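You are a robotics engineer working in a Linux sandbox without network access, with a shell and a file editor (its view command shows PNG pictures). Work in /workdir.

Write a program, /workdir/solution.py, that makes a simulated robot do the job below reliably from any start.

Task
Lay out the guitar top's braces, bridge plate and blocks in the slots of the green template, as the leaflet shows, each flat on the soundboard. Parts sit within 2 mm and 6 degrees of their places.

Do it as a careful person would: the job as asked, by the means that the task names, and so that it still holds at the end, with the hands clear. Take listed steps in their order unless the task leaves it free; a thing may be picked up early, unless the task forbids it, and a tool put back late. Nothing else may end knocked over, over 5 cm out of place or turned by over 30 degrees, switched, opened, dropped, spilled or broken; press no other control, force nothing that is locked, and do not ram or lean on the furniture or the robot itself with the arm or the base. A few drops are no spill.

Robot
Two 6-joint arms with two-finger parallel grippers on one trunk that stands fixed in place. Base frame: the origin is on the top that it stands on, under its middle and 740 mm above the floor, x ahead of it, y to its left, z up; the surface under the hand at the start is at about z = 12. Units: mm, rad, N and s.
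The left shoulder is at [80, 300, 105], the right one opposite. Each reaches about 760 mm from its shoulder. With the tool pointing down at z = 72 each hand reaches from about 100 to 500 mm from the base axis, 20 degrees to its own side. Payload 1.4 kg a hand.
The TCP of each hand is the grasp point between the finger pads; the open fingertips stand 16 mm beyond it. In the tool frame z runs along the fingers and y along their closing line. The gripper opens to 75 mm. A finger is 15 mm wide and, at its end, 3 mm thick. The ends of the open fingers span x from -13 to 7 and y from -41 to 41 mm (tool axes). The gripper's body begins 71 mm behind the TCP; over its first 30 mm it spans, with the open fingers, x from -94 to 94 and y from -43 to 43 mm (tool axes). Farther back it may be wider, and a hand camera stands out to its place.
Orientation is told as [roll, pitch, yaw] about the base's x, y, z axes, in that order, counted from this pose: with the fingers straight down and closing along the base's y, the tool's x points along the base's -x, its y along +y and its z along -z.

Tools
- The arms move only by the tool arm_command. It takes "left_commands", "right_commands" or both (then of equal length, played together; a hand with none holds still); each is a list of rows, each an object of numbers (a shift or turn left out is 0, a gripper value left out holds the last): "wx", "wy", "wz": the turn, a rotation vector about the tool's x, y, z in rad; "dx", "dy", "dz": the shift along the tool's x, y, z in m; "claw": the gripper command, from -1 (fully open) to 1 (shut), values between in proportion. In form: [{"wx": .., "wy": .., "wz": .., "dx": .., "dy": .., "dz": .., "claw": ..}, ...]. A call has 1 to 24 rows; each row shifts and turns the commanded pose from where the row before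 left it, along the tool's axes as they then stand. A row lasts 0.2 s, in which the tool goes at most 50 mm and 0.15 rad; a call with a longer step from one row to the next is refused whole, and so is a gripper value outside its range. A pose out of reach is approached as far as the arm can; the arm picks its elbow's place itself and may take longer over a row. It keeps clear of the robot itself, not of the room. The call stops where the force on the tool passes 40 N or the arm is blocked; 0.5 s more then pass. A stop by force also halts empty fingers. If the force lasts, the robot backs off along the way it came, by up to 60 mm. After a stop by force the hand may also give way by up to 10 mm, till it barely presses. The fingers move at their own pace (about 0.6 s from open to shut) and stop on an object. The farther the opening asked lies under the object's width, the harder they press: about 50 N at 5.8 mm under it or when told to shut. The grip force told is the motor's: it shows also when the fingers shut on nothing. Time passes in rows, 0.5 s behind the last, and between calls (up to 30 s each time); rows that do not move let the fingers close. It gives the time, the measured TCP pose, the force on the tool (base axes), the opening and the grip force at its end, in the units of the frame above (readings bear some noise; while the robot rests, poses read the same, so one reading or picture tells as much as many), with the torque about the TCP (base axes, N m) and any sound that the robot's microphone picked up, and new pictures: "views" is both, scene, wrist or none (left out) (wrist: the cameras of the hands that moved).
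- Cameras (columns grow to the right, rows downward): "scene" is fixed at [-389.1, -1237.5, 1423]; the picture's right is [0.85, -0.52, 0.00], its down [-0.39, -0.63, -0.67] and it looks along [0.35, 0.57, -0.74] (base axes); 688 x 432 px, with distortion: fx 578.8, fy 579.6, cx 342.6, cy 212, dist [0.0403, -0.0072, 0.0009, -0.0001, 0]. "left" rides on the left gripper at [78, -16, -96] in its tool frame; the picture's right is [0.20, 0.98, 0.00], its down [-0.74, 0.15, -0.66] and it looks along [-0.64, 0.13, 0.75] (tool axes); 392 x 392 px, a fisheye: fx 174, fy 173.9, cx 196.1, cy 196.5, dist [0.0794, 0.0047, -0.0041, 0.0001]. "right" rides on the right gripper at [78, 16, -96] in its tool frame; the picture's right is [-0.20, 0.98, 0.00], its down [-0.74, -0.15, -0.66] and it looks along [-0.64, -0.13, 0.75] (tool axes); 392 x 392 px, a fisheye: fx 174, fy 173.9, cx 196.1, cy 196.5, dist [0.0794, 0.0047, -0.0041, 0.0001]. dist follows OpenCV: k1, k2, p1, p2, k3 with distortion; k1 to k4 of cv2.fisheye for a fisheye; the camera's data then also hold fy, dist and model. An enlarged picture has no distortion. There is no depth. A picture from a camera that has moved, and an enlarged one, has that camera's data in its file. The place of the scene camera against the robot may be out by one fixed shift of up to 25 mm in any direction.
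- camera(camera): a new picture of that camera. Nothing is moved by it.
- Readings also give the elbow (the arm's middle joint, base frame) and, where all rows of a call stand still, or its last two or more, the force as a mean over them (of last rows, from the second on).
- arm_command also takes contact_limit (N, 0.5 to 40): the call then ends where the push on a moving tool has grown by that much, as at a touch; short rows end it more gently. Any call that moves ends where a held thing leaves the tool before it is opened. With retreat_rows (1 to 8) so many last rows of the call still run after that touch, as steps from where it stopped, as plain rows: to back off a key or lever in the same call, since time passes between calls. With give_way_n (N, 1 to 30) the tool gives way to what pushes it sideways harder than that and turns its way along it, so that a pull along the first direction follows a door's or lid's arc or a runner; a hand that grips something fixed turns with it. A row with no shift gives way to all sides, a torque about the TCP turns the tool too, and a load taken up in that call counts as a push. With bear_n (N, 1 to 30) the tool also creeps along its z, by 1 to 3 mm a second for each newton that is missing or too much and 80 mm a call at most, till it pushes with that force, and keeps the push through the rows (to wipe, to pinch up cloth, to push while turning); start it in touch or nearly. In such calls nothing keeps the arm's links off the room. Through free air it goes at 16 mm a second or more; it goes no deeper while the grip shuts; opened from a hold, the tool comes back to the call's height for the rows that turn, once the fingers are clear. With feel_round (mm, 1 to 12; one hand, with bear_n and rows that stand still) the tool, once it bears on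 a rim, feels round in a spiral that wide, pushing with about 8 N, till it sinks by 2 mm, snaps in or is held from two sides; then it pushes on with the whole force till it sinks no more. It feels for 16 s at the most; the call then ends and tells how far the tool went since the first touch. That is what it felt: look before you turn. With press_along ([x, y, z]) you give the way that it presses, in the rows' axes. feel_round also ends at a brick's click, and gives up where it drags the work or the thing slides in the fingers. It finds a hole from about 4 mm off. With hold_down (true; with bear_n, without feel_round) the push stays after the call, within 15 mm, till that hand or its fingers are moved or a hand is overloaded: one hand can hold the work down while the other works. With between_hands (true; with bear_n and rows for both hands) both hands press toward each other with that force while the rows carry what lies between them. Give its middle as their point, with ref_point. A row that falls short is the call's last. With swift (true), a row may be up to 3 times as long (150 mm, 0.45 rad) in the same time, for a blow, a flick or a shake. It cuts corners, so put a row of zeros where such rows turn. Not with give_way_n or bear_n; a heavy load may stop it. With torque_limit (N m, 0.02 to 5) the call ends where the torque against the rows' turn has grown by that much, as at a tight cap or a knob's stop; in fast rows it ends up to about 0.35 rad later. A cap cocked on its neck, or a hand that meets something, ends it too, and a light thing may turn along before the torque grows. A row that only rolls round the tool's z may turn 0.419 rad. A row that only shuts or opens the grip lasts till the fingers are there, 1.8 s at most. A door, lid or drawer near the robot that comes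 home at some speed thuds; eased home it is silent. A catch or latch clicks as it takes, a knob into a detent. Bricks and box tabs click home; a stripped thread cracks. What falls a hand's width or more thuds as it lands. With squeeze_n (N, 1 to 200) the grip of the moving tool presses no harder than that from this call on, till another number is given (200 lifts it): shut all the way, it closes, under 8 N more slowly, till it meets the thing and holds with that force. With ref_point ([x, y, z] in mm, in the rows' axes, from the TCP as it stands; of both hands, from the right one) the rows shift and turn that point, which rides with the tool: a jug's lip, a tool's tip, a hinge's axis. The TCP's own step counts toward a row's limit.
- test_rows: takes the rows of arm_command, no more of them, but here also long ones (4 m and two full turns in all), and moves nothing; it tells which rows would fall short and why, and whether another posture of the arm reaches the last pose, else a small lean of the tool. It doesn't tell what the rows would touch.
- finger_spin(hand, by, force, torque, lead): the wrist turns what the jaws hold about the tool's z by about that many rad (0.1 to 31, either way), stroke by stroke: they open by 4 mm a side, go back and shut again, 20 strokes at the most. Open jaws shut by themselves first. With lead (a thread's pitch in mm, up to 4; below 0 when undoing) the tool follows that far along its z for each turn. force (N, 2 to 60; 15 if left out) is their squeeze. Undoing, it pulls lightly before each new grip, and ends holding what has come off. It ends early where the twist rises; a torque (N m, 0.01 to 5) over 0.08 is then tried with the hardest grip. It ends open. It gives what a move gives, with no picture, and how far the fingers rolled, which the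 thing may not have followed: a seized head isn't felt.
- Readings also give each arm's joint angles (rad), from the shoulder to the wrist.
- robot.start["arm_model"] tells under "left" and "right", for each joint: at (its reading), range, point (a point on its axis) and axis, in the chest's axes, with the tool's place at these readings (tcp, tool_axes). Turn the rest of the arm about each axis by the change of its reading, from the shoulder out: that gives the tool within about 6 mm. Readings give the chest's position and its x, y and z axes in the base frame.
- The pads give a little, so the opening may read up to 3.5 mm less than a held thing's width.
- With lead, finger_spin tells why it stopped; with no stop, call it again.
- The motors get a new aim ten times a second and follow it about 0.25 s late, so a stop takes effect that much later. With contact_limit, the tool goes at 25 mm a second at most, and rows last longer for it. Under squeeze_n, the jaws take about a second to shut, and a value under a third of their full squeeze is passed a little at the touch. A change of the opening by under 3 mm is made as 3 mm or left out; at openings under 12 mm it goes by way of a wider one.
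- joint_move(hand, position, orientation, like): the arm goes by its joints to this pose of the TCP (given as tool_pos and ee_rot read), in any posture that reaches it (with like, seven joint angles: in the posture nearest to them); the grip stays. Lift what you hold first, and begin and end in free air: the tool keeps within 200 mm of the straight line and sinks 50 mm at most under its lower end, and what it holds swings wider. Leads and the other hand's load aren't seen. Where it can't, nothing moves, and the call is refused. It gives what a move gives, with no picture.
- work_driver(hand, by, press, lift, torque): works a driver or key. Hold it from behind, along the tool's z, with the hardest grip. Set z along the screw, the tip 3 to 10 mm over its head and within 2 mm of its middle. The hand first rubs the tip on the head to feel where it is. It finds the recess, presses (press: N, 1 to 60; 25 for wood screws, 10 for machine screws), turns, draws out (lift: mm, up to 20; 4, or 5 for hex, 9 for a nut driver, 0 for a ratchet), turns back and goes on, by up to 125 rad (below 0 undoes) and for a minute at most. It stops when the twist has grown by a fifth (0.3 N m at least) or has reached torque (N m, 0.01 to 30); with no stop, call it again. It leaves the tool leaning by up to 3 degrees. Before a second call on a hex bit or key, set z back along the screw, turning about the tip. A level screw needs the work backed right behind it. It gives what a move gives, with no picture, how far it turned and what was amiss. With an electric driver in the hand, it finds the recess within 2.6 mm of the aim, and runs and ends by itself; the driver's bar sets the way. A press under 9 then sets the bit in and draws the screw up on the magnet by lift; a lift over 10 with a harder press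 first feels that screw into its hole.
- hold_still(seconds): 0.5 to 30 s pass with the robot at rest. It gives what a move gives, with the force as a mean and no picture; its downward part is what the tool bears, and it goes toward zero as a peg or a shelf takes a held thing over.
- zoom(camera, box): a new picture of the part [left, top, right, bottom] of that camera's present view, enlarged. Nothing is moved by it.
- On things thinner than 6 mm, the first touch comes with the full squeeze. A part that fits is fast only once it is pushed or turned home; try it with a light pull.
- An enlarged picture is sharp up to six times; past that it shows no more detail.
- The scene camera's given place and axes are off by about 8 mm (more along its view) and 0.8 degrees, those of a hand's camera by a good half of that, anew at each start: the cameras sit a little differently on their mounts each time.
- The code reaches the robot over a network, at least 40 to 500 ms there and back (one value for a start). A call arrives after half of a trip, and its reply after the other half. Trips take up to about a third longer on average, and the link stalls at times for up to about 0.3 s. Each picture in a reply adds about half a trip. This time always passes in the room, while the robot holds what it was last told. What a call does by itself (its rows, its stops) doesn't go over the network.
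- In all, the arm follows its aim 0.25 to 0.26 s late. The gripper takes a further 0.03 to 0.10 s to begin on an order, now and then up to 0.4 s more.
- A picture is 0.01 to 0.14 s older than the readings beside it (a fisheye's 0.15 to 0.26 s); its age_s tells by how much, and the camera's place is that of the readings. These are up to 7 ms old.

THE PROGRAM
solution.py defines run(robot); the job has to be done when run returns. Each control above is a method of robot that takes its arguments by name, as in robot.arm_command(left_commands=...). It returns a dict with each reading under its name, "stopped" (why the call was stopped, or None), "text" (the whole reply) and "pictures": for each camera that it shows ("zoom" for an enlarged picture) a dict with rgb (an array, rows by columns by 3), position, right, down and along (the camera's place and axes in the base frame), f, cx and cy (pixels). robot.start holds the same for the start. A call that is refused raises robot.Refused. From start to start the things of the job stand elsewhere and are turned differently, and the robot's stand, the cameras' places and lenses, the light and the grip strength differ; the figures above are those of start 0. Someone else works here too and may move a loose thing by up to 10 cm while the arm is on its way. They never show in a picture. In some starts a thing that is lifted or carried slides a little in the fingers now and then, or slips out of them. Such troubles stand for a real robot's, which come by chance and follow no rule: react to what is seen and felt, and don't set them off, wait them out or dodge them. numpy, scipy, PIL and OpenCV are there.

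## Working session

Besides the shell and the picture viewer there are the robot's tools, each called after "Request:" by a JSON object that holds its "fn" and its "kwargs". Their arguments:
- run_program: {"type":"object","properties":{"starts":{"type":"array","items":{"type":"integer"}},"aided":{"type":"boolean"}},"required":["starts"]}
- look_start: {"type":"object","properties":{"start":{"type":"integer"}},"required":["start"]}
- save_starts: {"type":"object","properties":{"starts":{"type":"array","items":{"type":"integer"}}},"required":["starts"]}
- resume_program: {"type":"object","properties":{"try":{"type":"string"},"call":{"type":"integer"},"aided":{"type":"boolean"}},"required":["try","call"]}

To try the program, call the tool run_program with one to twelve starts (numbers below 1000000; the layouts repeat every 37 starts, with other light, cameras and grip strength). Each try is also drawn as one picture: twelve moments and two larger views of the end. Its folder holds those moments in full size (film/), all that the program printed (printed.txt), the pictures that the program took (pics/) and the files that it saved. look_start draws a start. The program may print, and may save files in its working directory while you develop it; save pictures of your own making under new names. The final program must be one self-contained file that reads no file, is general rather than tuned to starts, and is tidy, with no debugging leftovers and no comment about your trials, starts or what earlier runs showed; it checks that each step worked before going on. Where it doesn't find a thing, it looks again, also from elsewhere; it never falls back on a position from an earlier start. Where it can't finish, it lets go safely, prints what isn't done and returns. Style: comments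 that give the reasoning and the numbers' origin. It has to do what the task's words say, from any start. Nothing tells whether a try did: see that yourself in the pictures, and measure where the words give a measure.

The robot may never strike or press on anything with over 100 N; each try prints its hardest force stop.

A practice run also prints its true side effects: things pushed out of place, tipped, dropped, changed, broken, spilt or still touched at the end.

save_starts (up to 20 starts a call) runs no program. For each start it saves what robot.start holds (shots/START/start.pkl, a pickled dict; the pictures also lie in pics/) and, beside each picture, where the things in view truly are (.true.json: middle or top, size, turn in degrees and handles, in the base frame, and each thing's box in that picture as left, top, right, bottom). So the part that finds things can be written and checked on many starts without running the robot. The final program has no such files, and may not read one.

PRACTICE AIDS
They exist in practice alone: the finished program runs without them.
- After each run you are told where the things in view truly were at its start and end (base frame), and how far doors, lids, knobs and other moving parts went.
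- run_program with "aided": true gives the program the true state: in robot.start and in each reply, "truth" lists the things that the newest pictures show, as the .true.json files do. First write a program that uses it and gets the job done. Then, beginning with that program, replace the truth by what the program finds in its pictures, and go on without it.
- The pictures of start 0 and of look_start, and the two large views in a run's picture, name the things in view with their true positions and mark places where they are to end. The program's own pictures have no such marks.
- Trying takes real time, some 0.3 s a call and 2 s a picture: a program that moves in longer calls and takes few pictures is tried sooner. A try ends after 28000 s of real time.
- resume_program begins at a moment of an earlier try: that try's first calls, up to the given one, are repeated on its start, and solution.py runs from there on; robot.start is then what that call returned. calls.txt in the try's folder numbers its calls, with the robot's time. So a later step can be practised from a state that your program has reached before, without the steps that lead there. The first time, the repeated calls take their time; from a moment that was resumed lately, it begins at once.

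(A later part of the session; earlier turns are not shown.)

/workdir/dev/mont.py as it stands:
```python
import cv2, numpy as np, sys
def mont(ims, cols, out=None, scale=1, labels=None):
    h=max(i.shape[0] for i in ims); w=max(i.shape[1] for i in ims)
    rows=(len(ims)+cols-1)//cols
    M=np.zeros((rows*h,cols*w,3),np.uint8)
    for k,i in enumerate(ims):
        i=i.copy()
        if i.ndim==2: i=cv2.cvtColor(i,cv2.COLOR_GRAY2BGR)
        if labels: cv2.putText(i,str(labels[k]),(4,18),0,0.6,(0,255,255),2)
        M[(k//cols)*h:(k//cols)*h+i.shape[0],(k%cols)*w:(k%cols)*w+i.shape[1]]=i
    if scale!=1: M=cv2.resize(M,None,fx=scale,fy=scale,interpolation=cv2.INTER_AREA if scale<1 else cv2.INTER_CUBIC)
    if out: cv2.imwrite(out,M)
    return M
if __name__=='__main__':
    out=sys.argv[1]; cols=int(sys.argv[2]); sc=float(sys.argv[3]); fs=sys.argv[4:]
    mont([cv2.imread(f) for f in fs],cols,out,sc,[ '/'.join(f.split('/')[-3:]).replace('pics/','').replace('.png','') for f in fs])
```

```bash
cd /workdir; cat dev/s.sh dev/w.sh; sh dev/s.sh 030 'INSPECT|===== check' 170 | head -120
```

```text
# sh dev/s.sh RUN [pattern] [width]
for d in /workdir/runs/$1*; do echo $d; grep -E "^\[[0-9]+\] (${2:-=====|plan|OFF|INSPECT|laid|SETB|Trace|STOP|SOUND|end:})" $d/log.txt | sed 's/np.float64//g' | cut -c1-${3:-130}; done
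# sh w.sh RUN from to [exclude]
awk -F'[][]' -v a=$2 -v b=$3 '$2>=a && $2<=b' /workdir/runs/$1/log.txt | grep -v -E "box|CHECKP${4:+|$4}" | sed 's/dq \[[^]]*\]//; s/np.float64//g' | cut -c1-${5:-120}
/workdir/runs/030_start22
[299] INSPECT flat brace [0. 1.6 2.6] None
[302] INSPECT flat brace [0.1 1.8 3.4] None
[305] INSPECT flat brace [0.1 0.6 1. ] None
[384] INSPECT bridge plate [0.2 0.3 3.3] None
[387] INSPECT bridge plate [0.5 0.2 2.1] None
[427] INSPECT lower cross brace [0.5 0.8 2.3] None
[491] INSPECT upper cross brace [0.2 0.8 2.6] None
[495] INSPECT upper cross brace [0.1 0.7 2.5] None
[498] INSPECT upper cross brace [0. 0.7 2.4] None
[547] INSPECT upper cross brace [0.4 1. 2.8] None
[550] INSPECT upper cross brace [1. 0.7 2.8] None
[553] INSPECT upper cross brace [0.9 0.1 2. ] None
[590] INSPECT long finger brace [0.6 1.4 2.4] None
[627] INSPECT short finger brace [0.3 0.1 0.3] None
[668] INSPECT long finger brace [0.5 0.3 1.1] None
[739] INSPECT short finger brace [0.4 0.1 0.9] None
[789] INSPECT long tone bar [0.8 1.1 2.9] None
[792] INSPECT long tone bar [1.1 0.5 1.9] None
[870] INSPECT short tone bar [0.3 2.1 3.3] None
[873] INSPECT short tone bar [0.5 0.6 0.4] None
[907] INSPECT transverse bar [0.7 0.3 2.1] None
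[970] INSPECT neck block [0.4 0.5 1.4] None
[1016] INSPECT end block [0.1 1.8 1.8] None
[1016] ===== check
[1019] INSPECT neck block [0.4 0.4 1.4] None
[1022] INSPECT flat brace [0.7 0.1 0.6] None
[1025] INSPECT transverse bar [0.8 0.5 1.9] None
[1028] INSPECT upper cross brace [0.4 0.6 2. ] None
[1031] INSPECT long finger brace [0.3 0.4 0.4] None
[1034] INSPECT long finger brace [0.3 0.3 0.9] None
[1037] INSPECT bridge plate [0.6 0.4 3.1] None
[1040] INSPECT bridge plate [1.1 0.3 2.1] None
[1043] INSPECT short finger brace [0.3 0.1 0.3] None
[1047] INSPECT short finger brace [0.6 0.1 0.7] None
[1050] INSPECT long tone bar [0.8 1.4 3.2] None
[1053] INSPECT long tone bar [1.1 0.5 1.9] None
[1056] INSPECT short tone bar [0.1 1.9 3. ] None
[1059] INSPECT short tone bar [2.8 3.2 6.2] None
[1062] INSPECT short tone bar [0.3 0.5 0.5] None
[1065] INSPECT end block [0.2 1.8 1.6] None
/workdir/runs/030_start24
[248] INSPECT flat brace [1.4 0.4 3.7] None
[251] INSPECT flat brace [1.7 0.5 4.5] None
[254] INSPECT flat brace [1.7 0.5 4.4] None
[289] INSPECT flat brace [0.6 1.4 2.7] None
[292] INSPECT flat brace [0.6 1.7 2.7] None
[295] INSPECT flat brace [0.7 0.8 2.9] None
[678] INSPECT bridge plate [0.3 0.4 2.5] None
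[681] INSPECT bridge plate [0.4 0.2 2.7] None
[684] INSPECT bridge plate [0.2 0.3 2.9] None
[703] INSPECT bridge plate [0.5 0.6 2.4] None
[741] INSPECT lower cross brace [0.5 0.8 2.1] None
[772] INSPECT upper cross brace [0.5 0.8 2.4] None
[809] INSPECT long finger brace [0.5 1. 2.8] None
[812] INSPECT long finger brace [0.1 0.2 0.6] None
[856] INSPECT short finger brace [0.1 0. 0.6] None
[906] INSPECT long finger brace [0.3 0.2 0.7] None
[1015] INSPECT short finger brace [0.2 0.1 0.7] None
[1051] INSPECT long tone bar [0.5 1.1 2.4] None
[1054] INSPECT long tone bar [0.8 0.5 2.1] None
[1104] INSPECT short tone bar [0.6 1.7 3. ] None
[1107] INSPECT short tone bar [0.5 0.6 0.9] None
[1147] INSPECT transverse bar [1. 1.9 2.4] None
[1186] INSPECT neck block [0.8 0.8 0.7] None
[1257] INSPECT end block [0.6 0.7 1.3] None
[1257] ===== check
[1263] INSPECT neck block [0.7 1. 0.6] None
[1267] INSPECT transverse bar [0.9 1.7 2.7] None
[1271] INSPECT transverse bar [0.9 0.4 2.4] None
[1274] INSPECT transverse bar [0.8 0.3 2.1] None
[1277] INSPECT upper cross brace [0.5 0.6 2.8] None
[1280] INSPECT upper cross brace [0.9 0.4 1.7] None
[1284] INSPECT long finger brace [0.3 0.4 2.1] None
[1288] INSPECT long finger brace [0.5 1.1 2.5] None
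[1291] INSPECT long finger brace [0.2 0.2 0.2] None
[1294] INSPECT bridge plate [0.5 0.7 2.9] None
[1297] INSPECT bridge plate [0.4 0.8 2.3] None
[1300] INSPECT short finger brace [0.2 0.2 0.6] None
[1303] INSPECT short finger brace [0.1 0.4 0.7] None
[1306] INSPECT long tone bar [0.7 1. 2.5] None
[1313] INSPECT long tone bar [1.4 1. 2.1] None
[1316] INSPECT short tone bar [0.7 0.7 1.7] None
[1319] INSPECT end block [0.3 0.9 1.8] None
[1615] ===== check
[1624] INSPECT neck block [0.6 0.8 0.5] None
[1628] INSPECT transverse bar [0.9 2.3 2.5] None
[1631] INSPECT transverse bar [0.9 0.5 2.4] None
[1634] INSPECT transverse bar [0.8 0.5 0.8] None
[1637] INSPECT upper cross brace [0.5 0.6 2.5] None
[1640] INSPECT upper cross brace [1.1 0.6 3. ] None
[1643] INSPECT upper cross brace [1.1 0.3 3.2] None
[1646] INSPECT long finger brace [0.4 0.4 3.3] None
[1649] INSPECT long finger brace [0.4 0.4 0.9] None
[1652] INSPECT long finger brace [0.2 0.3 1. ] None
[1655] INSPECT bridge plate [0.2 0.6 2.1] None
[1658] INSPECT short finger brace [0.1 0. 0.5] None
[1661] INSPECT short finger brace [0.5 0.4 0.4] None
[1664] INSPECT long tone bar [0.4 1. 2.7] None
[1670] INSPECT long tone bar [0.6 1.1 2. ] None
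[1674] INSPECT short tone bar [0.4 1.8 3.2] None
[1677] INSPECT short tone bar [0.4 0.6 0.8] None
[1680] INSPECT end block [0.6 0.7 1.4] None
[1847] INSPECT upper cross brace [0.5 0.4 1.8] None
[1847] ===== check
[1853] INSPECT neck block [0.5 0.7 1.1] None
[1856] INSPECT transverse bar [0.7 1.5 3. ] None
[1859] INSPECT transverse bar [0.9 0.1 1.8] None
[1862] INSPECT upper cross brace [0.5 0.4 2. ] None
[1865] INSPECT long finger brace [0.4 0.1 1.6] None
[1868] INSPECT long finger brace [0.2 0.6 1.5] None
[1871] INSPECT bridge plate [0.4 0.6 2.3] None
[1874] INSPECT short finger brace [0.2 0.1 0.7] None
[1878] INSPECT short finger brace [0.2 0.5 0.9] None
[1881] INSPECT long tone bar [0.7 1.3 3.4] None
[1885] INSPECT long tone bar [0.5 1. 1.3] None
[1888] INSPECT short tone bar [0.6 1.5 2.6] None
[1891] INSPECT short tone bar [0.6 0.5 1. ] None
[1894] INSPECT end block [0.5 0.8 1.5] None
/workdir/runs/030_start27
```

```bash
cd /workdir; cat dev/tr.py; sed -n 1,80p dev/lib.py; sh dev/w.sh 030_start22 1016 1066 'glide|settle' 150
```

```text
from lib import *
# python tr.py run call call ... : tracked fits
ims=[]
for a in sys.argv[1:]:
    if not a.isdigit(): run=a; continue
    K=kept(run,lambda t,n:t=='track' and n==int(a))
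    if K:
        _,n,v,sh,p0,f,sol=K[-1]; ims.append(show_fit(Silhouette(sh,sol),v,f.pose,1,1))
    else: ims.append(cv2.imread(glob.glob(f'/workdir/runs/{run}/my/{int(a):03d}_*')[0]))
mont(ims,min(4,len(ims)),'../view/a.png')
import glob,pickle,sys,json,time
sys.path.insert(0,'/workdir/dev')
for f in sorted(glob.glob('/workdir/src/*.py')):
    exec(compile(open(f).read(),f,'exec'))
from mont import mont
np.set_printoptions(suppress=True,linewidth=170,precision=2)
def start(s): return pickle.load(open(f'/workdir/shots/{s}/start.pkl','rb'))
def bgr(v,z=1):
    im=np.clip(v.rgb[...,::-1],0,255).astype(np.uint8).copy()
    return im if z==1 else cv2.resize(im,None,fx=z,fy=z,interpolation=cv2.INTER_CUBIC)
def dots(im,px,col,z=1,r=0):
    for p in px:
        if np.isfinite(p).all() and abs(p).max()<1e4: cv2.circle(im,((p+.5)*z-.5).round().astype(int),r,col,-1)
def show_fit(target,v,pose,reach=1,z=2,im=None):
    im=bgr(v,z) if im is None else im
    P,n,px,sc=find_edges(target,v,pose,reach); u=v.project(place(pose,P)); ok=abs(dot(u-px,n))<3.5*np.hypot(.15,.1*sc)
    dots(im,u[ok],(255,0,0),z,1); dots(im,u[~ok],(0,0,255),z,1); dots(im,px[~ok],(0,255,255),z,0); return im
exec(open('/workdir/dev/devlog.py').read())
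def log(*a): print(*[round(float(x),2) if isinstance(x,(float,np.floating)) else x for x in a])
def keep(*a): pass
def kept(run,tags=None):
    d=glob.glob(f'/workdir/runs/{run}')[0]; out=[]
    def fat(x):
        if isinstance(x,list): return [fat(y) for y in x]
        if isinstance(x,dict) and 'view' in x:
            v=View.__new__(View); v.__dict__.update(x['view']); v.rgb=cv2.imread(f"{d}/my/{v.number}.png")[...,::-1].astype(np.float32); return v
        if isinstance(x,dict) and 'shape' in x: return [s for s in SHAPES+[SPACER] if s.name==x['shape']][0]
        if isinstance(x,dict) and 'fit' in x: f=Fit(None); f.__dict__.update(x['fit']); return f
        return x
    with open(d+'/kept.pkl','rb') as f:
        while True:
            try: tag,n,a=pickle.load(f)
            except EOFError: break
            if tags is None or (tags(tag,n) if callable(tags) else tag in tags): out.append((tag,n,*fat(a)))
    return out
def show_map(m):
    im=cv2.applyColorMap(np.clip(np.nan_to_num(m,posinf=400)/400*255,0,255).astype(np.uint8),cv2.COLORMAP_JET)[::-1,::-1]
    return cv2.resize(im,None,fx=3.39,fy=3.11,interpolation=cv2.INTER_NEAREST)
class FakeRobot:
    class Refused(Exception): pass
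    def __init__(s,st): s.start=st
def rstart(run): return pickle.load(open(glob.glob(f'/workdir/runs/{run}')[0]+'/start.pkl','rb'))
def truth_of(s):
    T={}
    for f in glob.glob(f'/workdir/shots/{s}/pics/*.true.json'):
        for t in json.load(open(f))['things']:
            if 'centre' in t: T[t['name'],tuple(t['centre'])]=t
    return list(T.values())
[1016] sight right 0.99 201 [0.19 -0.98 -0.9 -0.06 -0.09 0.11]
[1016] track end block 0.88 65 [0.1 -0.4 1.5 -1.9 -0.1 0.1] z 16.38
[1016] INSPECT end block [0.1 1.8 1.8] None
[1016] ===== check
[1019] sight right 0.84 236 [0.18 -0.77 0.17 -0.12 -0.27 -0.09]
[1019] track neck block 0.96 75 [0.2 -0.4 1.1 -0.6 0.2 -0. ] z 15.98
[1019] INSPECT neck block [0.4 0.4 1.4] None
[1022] sight right 0.77 340 [2.19 0.01 -0.04 -0.33 -0.36 -0.4 ]
[1022] track flat brace 0.89 40 [-0.7 -0.1 0.3 -1. -0.2 -0. ] z 15.2
[1022] INSPECT flat brace [0.7 0.1 0.6] None
[1025] sight right 0.9 318 [1.24 -0.1 1.05 0.07 -0.49 -0.16]
[1025] track transverse bar 0.82 75 [-0.7 0.3 1.5 1.7 -0.1 0.2] z 16.42
[1025] INSPECT transverse bar [0.8 0.5 1.9] None
[1028] sight right 0.88 627 [1.51 -1.77 -0.59 -0.45 -0.07 -0.35]
[1028] track upper cross brace 0.91 94 [0.4 0.1 1.8 1.3 -0.1 -0.2] z 16.65
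[1028] INSPECT upper cross brace [0.4 0.6 2. ] None
[1031] sight right 0.93 247 [0.3 -0.96 -0.52 -0.29 0.01 0.1 ]
[1031] track long finger brace 0.58 30 [-0.3 -0.1 0.3 1.4 -0.1 0. ] z 15.18
[1031] INSPECT long finger brace [0.3 0.4 0.4] None
[1034] sight right 0.92 428 [0.18 -0.51 0.74 -0.17 0.26 -0.35]
[1034] track long finger brace 0.93 54 [0.2 0.2 0.5 1.1 0.6 -0.1] z 15.4
[1034] INSPECT long finger brace [0.3 0.3 0.9] None
[1037] sight right 0.9 284 [-1. -0.78 -0.06 -0.29 0.3 0.07]
[1037] track bridge plate 0.83 43 [0.5 0.2 2. 3.7 -0.1 0.1] z 16.85
[1037] INSPECT bridge plate [0.6 0.4 3.1] None
[1040] sight right 0.71 399 [2.05 0.18 -0.6 -0.33 -0.54 -0.16]
[1040] track bridge plate 0.77 95 [-1.6 -0.3 -0.3 -2.1 0.1 -0.2] z 16.52
[1040] INSPECT bridge plate [1.1 0.3 2.1] None
[1043] sight right 0.95 166 [0.05 -1.15 -0.58 -0.09 -0.07 -0.1 ]
[1043] track short finger brace 0.69 29 [-0.2 -0.1 -0.1 0.2 -0.3 -0. ] z 14.74
[1043] INSPECT short finger brace [0.3 0.1 0.3] None
[1047] sight right 0.89 237 [2.28 1.33 2.61 0.32 0.42 -0.57]
[1047] track short finger brace 0.79 41 [0.5 0.1 0.5 0.3 0.5 0. ] z 15.41
[1047] INSPECT short finger brace [0.6 0.1 0.7] None
[1050] sight right 0.91 372 [0.07 -0.83 -0.33 -0.23 -0.14 0.03]
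[1050] track long tone bar 0.86 76 [0.8 0.3 2.3 6.3 -0.3 -0.2] z 17.2
[1050] INSPECT long tone bar [0.8 1.4 3.2] None
[1053] sight right 0.82 586 [1.55 0.52 -0.93 0.2 -0.58 -0.06]
[1053] track long tone bar 0.84 148 [0.2 0.1 -1.1 -4.4 0.7 0.1] z 16.1
[1053] INSPECT long tone bar [1.1 0.5 1.9] None
[1056] sight right 0.97 330 [0.32 -0.73 -0.31 -0.17 -0.06 0.14]
[1056] track short tone bar 0.77 60 [0.1 0.3 2.1 8.5 -0.4 -0.1] z 17.0
[1056] INSPECT short tone bar [0.1 1.9 3. ] None
[1059] sight right 0.68 351 [3.04 1.1 -1.34 -0.09 -0.72 -0.58]
[1059] track short tone bar 0.87 72 [-2.9 -4. -7.1 -8.5 1. 0.6] z 9.38
[1059] INSPECT short tone bar [2.8 3.2 6.2] None
[1062] sight right 0.79 424 [1.24 0.94 0.19 0.59 -0.34 0.01]
[1062] track short tone bar 0.8 184 [2.5 2.5 5.6 -0.1 -0.2 -0.1] z 14.98
[1062] INSPECT short tone bar [0.3 0.5 0.5] None
[1065] sight right 0.88 285 [1.91 -0.74 -0.31 -0.04 0.14 -0.2 ]
[1065] track end block 0.92 68 [0.2 -0.4 1.2 -1.9 -0.3 0.1] z 16.12
[1065] INSPECT end block [0.2 1.8 1.6] None
[1066] end: pics 293 clock 2065.9 real 1320.47 cpu 112.46
```

```bash
cd /workdir; cat src/20_kit.py src/30_vision.py
```

```text
# ----------------------------------------------------------------------------------------------
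# The kit, measured in enlarged pictures of the parts and the template.
# A part's frame lies in the middle of its underside: x along it, y across it (the way it is
# gripped), z up. The template's frame lies on its upper face where the two long slots cross,
# with x toward the end block.
# ----------------------------------------------------------------------------------------------

TEMPLATE_HEIGHT = 19.0  # upper face over the bench
SLOT_DEPTH = 4.0
BOARD_HEIGHT = 12.0  # of the work board under the soundboard
BOARD = (np.array([-190.0, -159.0, -TEMPLATE_HEIGHT]), np.array([230.0, 159.0, 0.0]))  # with all on it
SOUND_HOLE = (-64.0, 35.0)  # x of its middle, radius
HALF_OUTLINE = np.array([
    (-183.1, 0.0), (-182.5, 24.0), (-181.0, 43.0), (-178.7, 58.5), (-176.1, 69.8), (-171.6, 80.4),
    (-164.6, 90.8), (-155.6, 99.9), (-145.4, 107.4), (-135.2, 112.4), (-123.1, 115.6), (-110.5, 116.1),
    (-98.0, 114.4), (-86.6, 112.0), (-75.5, 108.8), (-65.8, 105.1), (-56.2, 100.5), (-47.0, 97.9),
    (-37.5, 97.1), (-29.5, 98.2), (-20.5, 101.3), (-12.2, 104.9), (-3.4, 109.3), (5.5, 114.4),
    (14.0, 119.9), (23.6, 125.4), (35.4, 131.4), (45.4, 136.0), (57.3, 140.8), (68.5, 144.4),
    (81.1, 147.5), (93.0, 149.6), (105.7, 150.9), (119.4, 150.9), (131.4, 149.7), (143.3, 147.3),
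    (156.3, 143.4), (167.8, 137.8), (178.5, 130.0), (188.2, 120.4), (197.0, 108.8), (203.9, 97.4),
    (210.0, 84.4), (214.8, 70.5), (218.2, 55.6), (220.5, 41.0), (222.1, 25.2), (222.9, 10.0), (223.0, 0.0)])
OUTLINE = np.vstack([HALF_OUTLINE, HALF_OUTLINE[-2:0:-1] * [1, -1]])
NOTCH_X = -40.0  # both cross braces are notched 100 mm from their end at the sound hole
STAND_HEIGHT = 8.0  # of the stands on which the thin parts are served
LOW_THINGS = 32.0  # the height of everything on the bench but the blocks and the leaflets
TOE_HEIGHT = 5.4  # of a tapered part at its ends
EDGE_ROUNDING = 0.7


class Stance:
    """A way for a part to lie on a level floor, and the side across which it is then gripped.

    Its frame lies on the floor under the part's middle, with y along the closing line.
    """

    def __init__(self, shape, rotation):
        self.shape = shape
        self.length, self.width, self.height = (abs(rotation[:3, :3]) @ shape.size).round(3)
        self.pose = shift(z=self.height / 2) @ rotation @ shift(*-shape.middle)  # of the part
        self.across, self.up = rotation[1:3, :3].round()  # in the part's axes
        self.upright = self.up[2] == 1

    def spread(self, *values):
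        """Shifts along and turns about this frame's axes, told in those of the part."""
        return (np.reshape(values, (2, 3)) @ abs(self.pose[:3, :3])).ravel()


class Shape:
    """A wooden part, taken as convex. A tapered one's top slopes down toward both ends."""

    def __init__(self, name, size, wood, tapered=False, notch=None, footprint=None, play=(0.6, 0.4)):
        self.name, self.wood, self.notch = name, wood, notch
        self.size = np.array(size, float)
        self.length, self.width, self.height = self.size
        self.taper = min(0.3 * self.length, 55.0) if tapered else 0.0  # the length of a slope
        self.play = np.array(play)  # room in its slot at each end and each side
        self.thin = self.height < 8  # little of it stands out of the slot
        self.tall = self.height > LOW_THINGS
        self.reversible = notch is None and footprint is None
        # Its square corners, by end and side: one of these leads the way into its slot.
        self.leads = list(itertools.product((1, -1), (-1, 1) if footprint is None else (-1,)))
        if footprint is None:
            footprint = np.array([(1, 1), (-1, 1), (-1, -1), (1, -1)]) * self.size[:2] / 2
        self.footprint = np.array(footprint, float)
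        levels = [(0, 0), (0, TOE_HEIGHT), (self.taper, self.height)] if tapered else [(0, 0), (0, self.height)]
        self.corners = np.array([(x - np.sign(x) * inset, y, z) for inset, z in levels for x, y in self.footprint])
        self.middle = np.array([0, 0, self.height / 2])
        spine = np.linspace(-self.length / 2, self.length / 2, int(self.length / 20) + 2)[1:-1]
        self.outline = np.vstack([self.corners, np.outer(spine, (1, 0, 0))])  # for clearance checks
        faces = [*turn(0, np.radians([0, 90, 180, 270])), *turn(1, np.radians([] if tapered else [90, 270]))]
        stances = (Stance(self, turn(2, yaw) @ face) for face in faces for yaw in (0, np.pi / 2))
        self.stances = [stance for stance in stances if max(stance.width, stance.height) < 68]  # the gripper opens to 75
        hull = ConvexHull(self.corners)
        self.planes = np.unique(hull.equations.round(6), axis=0)
        # Points along all edges, each with the edge's direction and the normals of its two faces.
        on_plane = np.abs(self.corners @ self.planes[:, :3].T + self.planes[:, 3]) < 1e-2
        samples = []
        for i, j in itertools.combinations(range(len(self.corners)), 2):
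            faces = self.planes[on_plane[i] & on_plane[j], :3]
            if len(faces) == 2:
                span = self.corners[j] - self.corners[i]
                count = int(np.clip(np.sqrt(4 * norm(span)), 2, norm(span) / 1.2))
                for along in np.linspace(1.2, norm(span) - 1.2, count):
                    samples.append([self.corners[i] + unit(span) * along, unit(span), *faces])
        self.edge_points, self.edge_ways, self.faces_a, self.faces_b = np.transpose(samples, (1, 0, 2))

    def stances_at(self, pose):
        """The stances on the face that is most nearly down in a pose."""
        nearest = max(self.stances, key=lambda stance: stance.up @ pose[2, :3])
        return [stance for stance in self.stances if stance.up @ nearest.up == 1]

    def right_way_up(self, pose):
        """Parts without a taper are the same upside down."""
        return pose @ shift(z=self.height) @ turn(1, np.pi) if pose[2, 2] < 0 and not self.taper else pose

    def rim(self, eyes):
        """For eyes in the part's frame: which edge points are on its outline, and the way out of that."""
        sight = eyes[..., None, :] - self.edge_points
        outward = unit(np.cross(self.edge_ways, sight))
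        outward *= np.sign(dot(outward, self.faces_a + self.faces_b))[..., None]
        return dot(sight, self.faces_a) * dot(sight, self.faces_b) < 0, outward

    def contour(self, eye):
        """Points of its outline as an eye sees it, each with the way along and the way out."""
        use, outward = self.rim(eye)
        # The outline runs along the rounding of an edge, a little inside the sharp corner.
        axis = (self.faces_a + self.faces_b) / (1 + dot(self.faces_a, self.faces_b))[:, None]
        return (self.edge_points + EDGE_ROUNDING * (outward - axis))[use], self.edge_ways[use], outward[use]

    def distance(self, points):
        """About how far points (in the part's frame) lie outside it; never too much."""
        return (points @ self.planes[:, :3].T + self.planes[:, 3]).max(-1)


FLAT_BRACE = Shape("flat brace", (140, 15, 6.5), "pale")
BRIDGE_PLATE = Shape("bridge plate", (112, 34, 4), "red", play=(0.5, 0.5),
                     footprint=[(56, -17), (56, -11), (28, 17), (-28, 17), (-56, -11), (-56, -17)])
LOWER_CROSS = Shape("lower cross brace", (280, 8, 16), "pale", tapered=True, notch="up")
UPPER_CROSS = Shape("upper cross brace", (280, 8, 16), "pale", tapered=True, notch="down")
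LONG_FINGER = Shape("long finger brace", (58, 7, 12), "pale", tapered=True)
SHORT_FINGER = Shape("short finger brace", (40, 7, 12), "pale", tapered=True)
LONG_TONE = Shape("long tone bar", (170, 7, 14), "pale", tapered=True)
SHORT_TONE = Shape("short tone bar", (130, 7, 14), "pale", tapered=True)
TRANSVERSE = Shape("transverse bar", (190, 12, 16), "pale", tapered=True)
NECK_BLOCK = Shape("neck block", (56, 26, 58), "red", play=(0.4, 0.6))
END_BLOCK = Shape("end block", (56, 15, 66), "red", play=(0.4, 0.6))
SPACER = Shape("maple spacer", (60, 5, 9), "pale")  # of another kit, but easily taken for a finger brace


class Slot:
    def __init__(self, shape, turned, x, y, yaw):
        """A slot at (x, y, yaw in degrees) in the template's axes turned by so many degrees."""
        self.shape = shape
        self.seat = turn(2, np.radians(turned)) @ flat_pose(x, y, -SLOT_DEPTH, np.radians(yaw))
        self.seats = [self.seat, self.seat @ turn(2, np.pi)] if shape.reversible else [self.seat]
        rim = shape.footprint * (1 + 2 * shape.play / shape.size[:2])
        self.rim = place(self.seat, np.c_[rim, np.zeros(len(rim))])[:, :2]


# In the order of the leaflet's steps 2 to 8.
SLOTS = [
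    Slot(FLAT_BRACE, 0, -137, 0, 90), Slot(BRIDGE_PLATE, 0, 59, 0, 90),
    Slot(LOWER_CROSS, 45, 40, 0, 0),
    Slot(UPPER_CROSS, -45, 40, 0, 0),
    Slot(LONG_FINGER, 45, 84, 38, 90), Slot(SHORT_FINGER, 45, 130, 29, 90),
    Slot(LONG_FINGER, -45, 84, -38, 90), Slot(SHORT_FINGER, -45, 130, -29, 90),
    Slot(LONG_TONE, 0, 125, -12, -70), Slot(SHORT_TONE, 0, 152, 30, -70),
    Slot(TRANSVERSE, 0, -114, 0, 90),
    Slot(NECK_BLOCK, 0, -163, 0, 90), Slot(END_BLOCK, 0, 208, 0, 90),
]
SHAPES = list(dict.fromkeys(slot.shape for slot in SLOTS))


# ----------------------------------------------------------------------------------------------
# Pictures, and fitting a model's edges to them
# ----------------------------------------------------------------------------------------------

FINGERTIP_Z = 16.0  # the fingertips' place along the tool's z
FINGERTIP_X = (-5.0, 7.0)  # the span of their flat end
# A finger's cross-sections, from pictures of it: tool z, tool x of its back edge, its thickness.
FINGER_SECTIONS = np.array([(FINGERTIP_Z, FINGERTIP_X[0], 3), (-14, -37, 8), (-40, -85, 20), (-56, -94, 26)])


def hull_planes(points):
    return np.unique(ConvexHull(points).equations.round(6), axis=0)


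def moved_planes(planes, pose):
    return planes @ inverse(pose)


FINGER_PIECES = [hull_planes([(x, y, z) for z, back, thick in pair for x in (back, FINGERTIP_X[1]) for y in (0, thick)])
                 for pair in zip(FINGER_SECTIONS, FINGER_SECTIONS[1:])]
GRIPPER_BODY = hull_planes(list(itertools.product((-94, 7), (-50, 50), (-56, -260))))


def gripper_solids(tool, opening):
    """The gripper as convex pieces, each given by its planes in the base frame."""
    solids = [moved_planes(GRIPPER_BODY, tool)]
    for side in (-1, 1):
        finger = tool @ np.diag([1, side, 1, 1]) @ shift(y=opening / 2)
        solids += [moved_planes(piece, finger) for piece in FINGER_PIECES]
    return solids


def hidden(eye, points, solids, margin):
    """Which points lie behind or in one of the convex solids, these being grown by the margin."""
    result = np.zeros(points.shape[:-1], bool)
    for planes in solids:
        at_eye = planes[:, :3] @ eye + planes[:, 3] - margin
        fall = at_eye - (points @ planes[:, :3].T + planes[:, 3] - margin)
        crossing = at_eye / np.where(fall == 0, 1e-9, fall)
        result |= np.where(fall >= 0, crossing, 0).max(-1) < np.minimum(np.where(fall < 0, crossing, 1).min(-1), 1)
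    return result


def sample(image, pixels, outside=0.0):
    flat = np.ascontiguousarray(pixels.reshape(len(pixels), -1, 2), np.float32)
    values = cv2.remap(image, flat, None, cv2.INTER_LINEAR, borderValue=(outside,) * 4)
    return values.reshape(pixels.shape[:-1] + image.shape[2:])


def greenness(rgb):
    """About 0.2 on the template, 0 on grey and pale things, -0.1 on the bench."""
    return (rgb[..., 1] - rgb[..., 0]) / (rgb[..., 1] + rgb[..., 0] + 20)


class View:
    """A picture with its lens, and with the state of the arm if a hand's camera took it."""

    def __init__(self, picture, arm=None):
        self.rgb = picture["rgb"].astype(np.float32)
        self.size = np.array(self.rgb.shape[1::-1])
        self.focal = np.array([picture["f"], picture.get("fy", picture["f"])])
        self.centre = np.array([picture["cx"], picture["cy"]])
        self.lens, self.dist = picture.get("model"), picture.get("dist")
        self.pose = frame(np.transpose([picture[axis] for axis in ("right", "down", "along")]), picture["position"])
        self.gripper = []
        self.correction = None  # the motion that has put the template in its known place, if one has
        self.number = picture.get("number")  #DEV
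        if arm is not None:
            self.side, self.q, self.opening = arm.side, arm.q, arm.opening
            self.anchor(arm)

    def anchor(self, arm):
        """Set the camera's pose by the arm's present calibration."""
        self.tool = arm.frames(self.q)[-1]
        self.pose = self.tool @ arm.mount
        self.gripper = gripper_solids(self.tool, self.opening)

    def correct(self, motion):
        if motion is not None:
            self.pose, self.gripper = motion @ self.pose, [moved_planes(solid, motion) for solid in self.gripper]
            self.correction = motion

    @property
    def eye(self):
        return self.pose[:3, 3]

    def project(self, points):
        local = (points - self.eye) @ self.pose[:3, :3]
        if self.lens == "fisheye":
            radius = norm(local[..., :2]) + 1e-9
            angle = np.arctan2(radius, local[..., 2])
            bent = angle * np.polyval([*self.dist[::-1], 1], np.minimum(angle ** 2, 2))
            plane = local[..., :2] * (bent / radius)[..., None]
        else:
            plane = local[..., :2] / np.maximum(local[..., 2:], 1e-3)
            if self.lens is not None:  # the tangential terms come to under half a pixel
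                square = np.minimum(dot(plane, plane), 2)[..., None]
                plane = plane * (1 + square * (self.dist[0] + square * self.dist[1]))
        return plane * self.focal + self.centre

    def rays(self, pixels):
        plane = (pixels - self.centre) / self.focal
        radius = norm(plane)[..., None] + 1e-9
        angles = np.linspace(0, 1.35, 400)
        probes = place(self.pose, np.c_[np.sin(angles), 0 * angles, np.cos(angles)])
        angle = np.interp(radius, (self.project(probes)[:, 0] - self.centre[0]) / self.focal[0], angles)
        return np.concatenate([plane / radius * np.sin(angle), np.cos(angle)], -1) @ self.pose[:3, :3].T

    def on_level(self, pixels, z):
        """Where the pixels' rays meet a level plane."""
        rays = self.rays(pixels)
        return self.eye + rays * ((z - self.eye[2]) / np.minimum(rays[..., 2:], -0.02))

    def framed(self, pixels, border=3):
        inside = ((pixels > border) & (pixels < self.size - 1 - border)).all(-1)
        if self.lens == "fisheye":  # its image circle is 1.2 focal lengths in radius
            inside &= norm(pixels - self.centre) < 1.2 * self.focal[0] - border
        return inside

    def shows(self, points, solids=(), margin=1.5):
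        return self.framed(self.project(points)) & ~hidden(self.eye, points, [*self.gripper, *solids], margin)

    def clear_pixels(self, margin):
        """A mask of the pixels that show neither the gripper nor the rim of the lens."""
        coarse = np.stack(np.meshgrid(*(np.arange(1.5, n, 4) for n in self.size)), -1)
        clear = self.framed(coarse, 0) & ~hidden(self.eye, self.eye + 400 * self.rays(coarse), self.gripper, margin)
        return cv2.resize(clear.astype(np.float32), self.size) > 0.8


class Fit:
    """A fitted pose with its information and mean error, the visible edge points and which of them agree."""

    def __init__(self, pose, points=np.zeros((0, 3)), agree=np.zeros(0, bool), information=None, error=np.inf):
        self.pose, self.points, self.agree, self.information, self.error = pose, points, agree, information, error
        self.count = agree.sum()
        self.share = self.count / max(len(agree), 1)


def slope_of(profiles):
    return gaussian_filter1d(profiles, 1.6, axis=1, order=1, mode="nearest")


def find_edges(target, view, pose, reach):
    """Search across each of the target's visible edge points, up to `reach` mm, for its edge.

    Gives the points, the edges' normals and places in the picture (nan if not found), and the
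    pixels per mm.
    """
    points, ways, outward = target.edges(view, pose)
    there = place(pose, points)
    pixels = view.project(there)
    normals = unit((view.project(place(pose, points + 0.3 * ways)) - pixels)[:, ::-1] * [1, -1])
    normals *= np.sign(dot(view.project(place(pose, points + 0.3 * outward)) - pixels, normals))[:, None]
    scale = norm(edge_gradient(view, pose, points, normals))
    if len(points) == 0:
        return points, normals, pixels, scale
    limit = np.clip(reach * scale, 1.5, 40)[:, None]
    steps = np.arange(-np.ceil(limit.max()) - 3, np.ceil(limit.max()) + 3.1, 0.5)
    lines = pixels[:, None] + normals[:, None] * steps[:, None]
    profiles = np.mean([sample(view.rgb, lines + normals[:, None, ::-1] * [aside, -aside]) for aside in (-1.3, 0, 1.3)], 0)
    smooth = gaussian_filter1d(profiles, 1.2, axis=1, mode="nearest")
    slope, plausible = target.judge(profiles, np.roll(smooth, 4, 1), np.roll(smooth, -4, 1))
    peaks = (slope >= np.roll(slope, 1, 1)) & (slope > np.roll(slope, -1, 1)) & (abs(steps) <= limit)
    merit = peaks * plausible * np.sqrt(abs(slope)) / (1 + 2 * (steps / limit) ** 2)
    best, rows = np.clip(merit.argmax(1), 1, len(steps) - 2), np.arange(len(points))
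    before, at, after = slope[rows, best - 1], slope[rows, best], slope[rows, best + 1]
    offset = steps[best] + 0.25 * (before - after) / np.minimum(before - 2 * at + after, -1e-6)
    offset[merit.max(1) == 0] = np.nan
    return points, normals, pixels + normals * offset[:, None], scale


def edge_gradient(view, pose, points, normals):
    """Pixels along the normals for each mm that the points move along their own frame's axes."""
    pixels = view.project(place(pose, points + 0.05 * np.vstack([np.zeros(3), np.eye(3)])[:, None]))
    return dot(pixels[1:] - pixels[0], normals).T / 0.05


def fit_edges(target, views, pose, reaches, spread, expected=None):
    """Move a pose till the target's edges lie on those in the views.

    `reaches` are the search widths of the rounds; `spread` is how far (mm and rad, in its own
    axes) the pose may well lie from the expected one, or the covariance of that. Blur makes bright
    things look larger, so each view has a common offset of its edges as a further unknown.
    """
    expected = pose if expected is None else expected
    covariance = spread if np.ndim(spread) == 2 else np.diag(np.square(spread))
    stiffness = block_diag(inverse(covariance), np.eye(len(views)) / 0.3 ** 2)
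    swell = np.zeros(len(views))
    for reach in reaches:
        found = [find_edges(target, view, pose, reach) for view in views]
        scale = np.concatenate([entry[3] for entry in found])
        if len(scale) < 8:
            return Fit(pose)
        # An edge is good to 0.15 px and 0.1 mm. Neighbouring points err alike, so ten count as one.
        noise = np.hypot(0.15, 0.1 * scale)
        tolerance = np.maximum(3 * noise, reach * scale / 3)
        for _ in range(3):
            rows, errors = [], []
            for k, (view, (points, normals, pixels, _)) in enumerate(zip(views, found)):
                gradient = edge_gradient(view, pose, points, normals)
                rows.append(np.c_[gradient, np.cross(points, gradient), np.eye(len(views))[[k] * len(points)]])
                errors.append(dot(view.project(place(pose, points)) - pixels, normals) + swell[k])
            rows, errors = np.vstack(rows), np.nan_to_num(np.concatenate(errors), nan=1e4)
            weights = 1 / (1 + (errors / tolerance) ** 2) ** 2 / (10 * noise ** 2)
            normal = rows.T @ (rows * weights[:, None]) + stiffness
            strain = np.r_[to_twist(inverse(expected) @ pose), swell]
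            step = -np.linalg.solve(normal, rows.T @ (weights * errors) + stiffness @ strain)
            pose, swell = pose @ from_twist(step), swell + step[6:]
    return Fit(pose, np.vstack([entry[0] for entry in found]), abs(errors) < 3.5 * noise,
               inverse(inverse(normal)[:6, :6]), np.minimum(abs(errors) / noise, 5).mean())


class Fingers:
    """The outline of both fingers as their own hand's camera sees it, in the tool's frame."""

    OUTER = [(7, 3.05, 13.5), (7, 8.1, -14), (7, 16.75, -34)]
    END = [(6.5, 0.6, 16), (6.5, 2.4, 16)]
    PAD_BEHIND = [(4, 0, 16), (-5, 0, 16), (-15, 0.2, 6)]  # the outline where the pad faces the camera
    PAD_FRONT = [(7, -0.1, 14), (7, -0.1, 0)]

    def edges(self, view, pose):
        eye = place(inverse(pose), view.eye)
        samples = []
        for side in (-1, 1):
            pad = self.PAD_BEHIND if side * eye[1] < view.opening / 2 else self.PAD_FRONT
            for line, outward in ((self.OUTER, (0, 1, 0)), (self.END, (0.7, 0, 0.7)), (pad, (0, -1, 0))):
                line = np.array(line, float) + [0, view.opening / 2, 0]
                for a, b in zip(line, line[1:]):
                    for along in np.linspace(0.1, 0.9, 12):
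                        samples.append(np.array([a + (b - a) * along, unit(b - a), outward]) * [1, side, 1])
        samples = np.array(samples)
        samples = samples[view.framed(view.project(place(pose, samples[:, 0])))]
        return samples[:, 0], samples[:, 1], samples[:, 2]

    def judge(self, profiles, inner, outer):
        slope = norm(slope_of(profiles))
        grey = np.ptp(inner, axis=-1) < 0.25 * inner.max(-1) + 6
        return slope, grey & (inner.max(-1) < 130) & (outer.max(-1) > inner.max(-1) - 5) & (slope > 1.2)

    def fit(self, views):
        """The tool's pose in views taken from one place at different openings."""
        # The camera sits up to some 12 mm off its told place: try all shifts that show in a picture.
        tool = views[0].tool
        tip = np.array(self.END[0])
        sight = unit(tip - place(inverse(tool), views[0].eye))
        axes = np.array([sight, (0, 1, 0), unit(np.cross(sight, (0, 1, 0)))])
        span = np.arange(-13, 13.1, 0.8125)
        shifts = np.array(list(itertools.product(span[::2], span, span))) @ axes
        merit = 0
        for view in views:
            points, _, outward = self.edges(view, tool)
            shade = np.log(cv2.GaussianBlur(view.rgb, (0, 0), 1.2) + 10)
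            inner, outer = (sample(shade, view.project(place(tool, (points + sign * outward)[1::4, None] + shifts)), np.nan)
                            for sign in (-0.9, 0.9))
            brighter = outer.max(-1) > inner.max(-1)
            merit += np.nan_to_num(brighter * np.tanh(3 * norm(outer - inner)) * (np.ptp(inner, axis=-1) < 0.3)).sum(0)
        start = tool @ shift(*shifts[merit.argmax()])
        return fit_edges(self, views, start, (2, 1.5, 1, 0.7, 0.5), (8, 8, 8, 0.01, 0.01, 0.01), tool)


class Template:
    """The borders of the template's green: its outline, the sound hole, the empty slots and the seated parts."""

    PLAN_CORNER = np.array([-250, -250])  # of the plans below, which have a cell for each mm

    def __init__(self):
        angles = np.radians(np.arange(0, 360, 15))
        hole = np.c_[SOUND_HOLE[0] + SOUND_HOLE[1] * np.cos(angles), SOUND_HOLE[1] * np.sin(angles)]
        self.rims = [slot.rim for slot in SLOTS] + [hole, OUTLINE]  # green lies to the right of each
        samples = []
        for number, rim in enumerate(self.rims):
            for a, b in zip(rim, np.roll(rim, -1, 0)):
                way, length = unit(b - a), norm(b - a)
                for along in np.linspace(2.2, length - 2.2, max(2, int(length / 4))):
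                    samples.append([*(a + way * along), 0, *way, 0, -way[1], way[0], 0, number])
        samples = np.array(samples)
        samples = samples[abs(samples[:, :2]).sum(1) > 9]  # there is no edge where the slots cross
        self.points, self.ways, self.outward = samples[:, :3], samples[:, 3:6], samples[:, 6:9]
        self.rim_numbers = samples[:, 9].astype(int)
        self.solids = []  # what lies or is held over it
        self.filled = []  # slots
        *slots, hole, sheet = (cv2.fillPoly(np.zeros((500, 500), np.uint8), [(rim - self.PLAN_CORNER).round().astype(np.int32)], 1) > 0
                               for rim in self.rims)
        sheet &= ~hole
        self.beyond_outline = (distance_transform_edt(~sheet) - distance_transform_edt(sheet)).astype(np.float32)
        self.within_green = distance_transform_edt(sheet & ~np.any(slots, 0)).astype(np.float32)

    def look_up(self, plan, points, outside=0.0):
        return sample(plan, points[..., :2] - self.PLAN_CORNER, outside)

    def edges(self, view, pose):
        return [np.vstack(entries) for entries in zip(self.cut_edges(view, pose), *self.part_edges(view, pose))]

    def part_edges(self, view, pose):
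        """The outlines of the seated parts, where green shows behind them."""
        eye = place(inverse(pose), view.eye)
        for slot in self.filled:
            points, ways, outward = slot.shape.contour(place(inverse(slot.seat), eye))
            points, ways, outward = place(slot.seat, points), ways @ slot.seat[:3, :3].T, outward @ slot.seat[:3, :3].T
            sight = points + 2.5 * outward - eye
            behind = eye - sight * eye[2] / np.minimum(sight[:, 2:], -1)
            use = (points[:, 2] > 0.5) & (self.look_up(self.within_green, behind) > 1.5)
            use[use] = view.shows(place(pose, behind[use]), self.solids, 1.0)
            yield points[use], ways[use], -outward[use]

    def cut_edges(self, view, pose):
        sight = place(inverse(pose), view.eye) - self.points
        facing = dot(sight, self.outward)
        # Where the green wall of a cut shows, the green ends at that wall's foot.
        points = self.points - np.outer(facing > 0, SLOT_DEPTH * UP)
        # Leave out slots of which too narrow a strip of floor shows to find its two edges apart.
        floor = np.where(self.rim_numbers < len(SLOTS), 7.8, 20) - SLOT_DEPTH * abs(facing) / sight[:, 2]
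        strip = norm(view.project(place(pose, points + self.outward)) - view.project(place(pose, points))) * floor
        use = np.flatnonzero(strip > 3)
        use = use[view.shows(place(pose, points[use]), self.solids, 2.0)]
        return points[use], self.ways[use], self.outward[use]

    def judge(self, profiles, inner, outer):
        slope = slope_of(profiles[..., 0])
        return slope, (greenness(inner) > 0.06) & (greenness(outer) < greenness(inner) - 0.05) & (slope > 1.5)

    def search(self, view, middle, span, yaws):
        """Slide the template over the view as seen from above; gives the best pose for each yaw, best first."""
        cell = 3.0
        steps = np.arange(-span - 300, span + 300.1, cell)
        ground = np.stack([*np.meshgrid(middle[0] + steps, middle[1] + steps), np.full((len(steps),) * 2, TEMPLATE_HEIGHT)], -1)
        blue = np.maximum(view.rgb[..., 2] - view.rgb[..., 1], 0) / (view.rgb[..., 1] + 10)
        green = np.clip(10 * (greenness(view.rgb) - blue / 2) - 0.3, -1, 1) * view.clear_pixels(10)
        plan = sample(green, view.project(ground))
        found = []
        for yaw in yaws:
            stamp = np.zeros((201, 201), np.float32)
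            board = [(BOARD[i][0], BOARD[j][1]) for i, j in ((0, 0), (0, 1), (1, 1), (1, 0))]
            for rim, value in [(np.array(board) * 1.12, -1), (OUTLINE, 1)] + [(rim, -1) for rim in self.rims[:-1]]:
                corners = rim @ turn(2, yaw)[:2, :2].T / cell + 100
                cv2.fillPoly(stamp, [corners.round().astype(np.int32)], value)
            _, merit, _, (column, row) = cv2.minMaxLoc(cv2.matchTemplate(plan, stamp, cv2.TM_CCORR))
            found.append((merit, flat_pose(*ground[row + 100, column + 100], yaw)))
        return [pose for _, pose in sorted(found, key=lambda entry: -entry[0])]

    def find(self, views, guess, doubt):
        """Fit the template to views from one place, when it may well lie `doubt` mm off the guess."""
        spread = np.repeat([doubt, doubt / 200], 3)  # the camera's turn, which does it, has a lever of some 200 mm
        fit = fit_edges(self, views, guess, (5, 3, 1.5, 1), spread)
        if fit.share < 0.7:
            yaws = yaw_of(guess) + np.radians(np.arange(-8, 8.1, 2))
            for start in self.search(views[0], guess[:2, 3], 3 * doubt + 15, yaws)[:3]:
                fit = max(fit, fit_edges(self, views, start, (12, 8, 5, 3, 1.5, 1), spread, guess), key=lambda f: f.share)
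        return fit
```

```bash
cd /workdir/dev; rm -f ../view/a.png; python tr.py 030_start22 1050 1056 1028 1037 1059 1062 1034 1065; cat mont.py | head -20
```

```text
import cv2, numpy as np, sys
def mont(ims, cols, out=None, scale=1, labels=None):
    h=max(i.shape[0] for i in ims); w=max(i.shape[1] for i in ims)
    rows=(len(ims)+cols-1)//cols
    M=np.zeros((rows*h,cols*w,3),np.uint8)
    for k,i in enumerate(ims):
        i=i.copy()
        if i.ndim==2: i=cv2.cvtColor(i,cv2.COLOR_GRAY2BGR)
        if labels: cv2.putText(i,str(labels[k]),(4,18),0,0.6,(0,255,255),2)
        M[(k//cols)*h:(k//cols)*h+i.shape[0],(k%cols)*w:(k%cols)*w+i.shape[1]]=i
    if scale!=1: M=cv2.resize(M,None,fx=scale,fy=scale,interpolation=cv2.INTER_AREA if scale<1 else cv2.INTER_CUBIC)
    if out: cv2.imwrite(out,M)
    return M
if __name__=='__main__':
    out=sys.argv[1]; cols=int(sys.argv[2]); sc=float(sys.argv[3]); fs=sys.argv[4:]
    mont([cv2.imread(f) for f in fs],cols,out,sc,[ '/'.join(f.split('/')[-3:]).replace('pics/','').replace('.png','') for f in fs])
```

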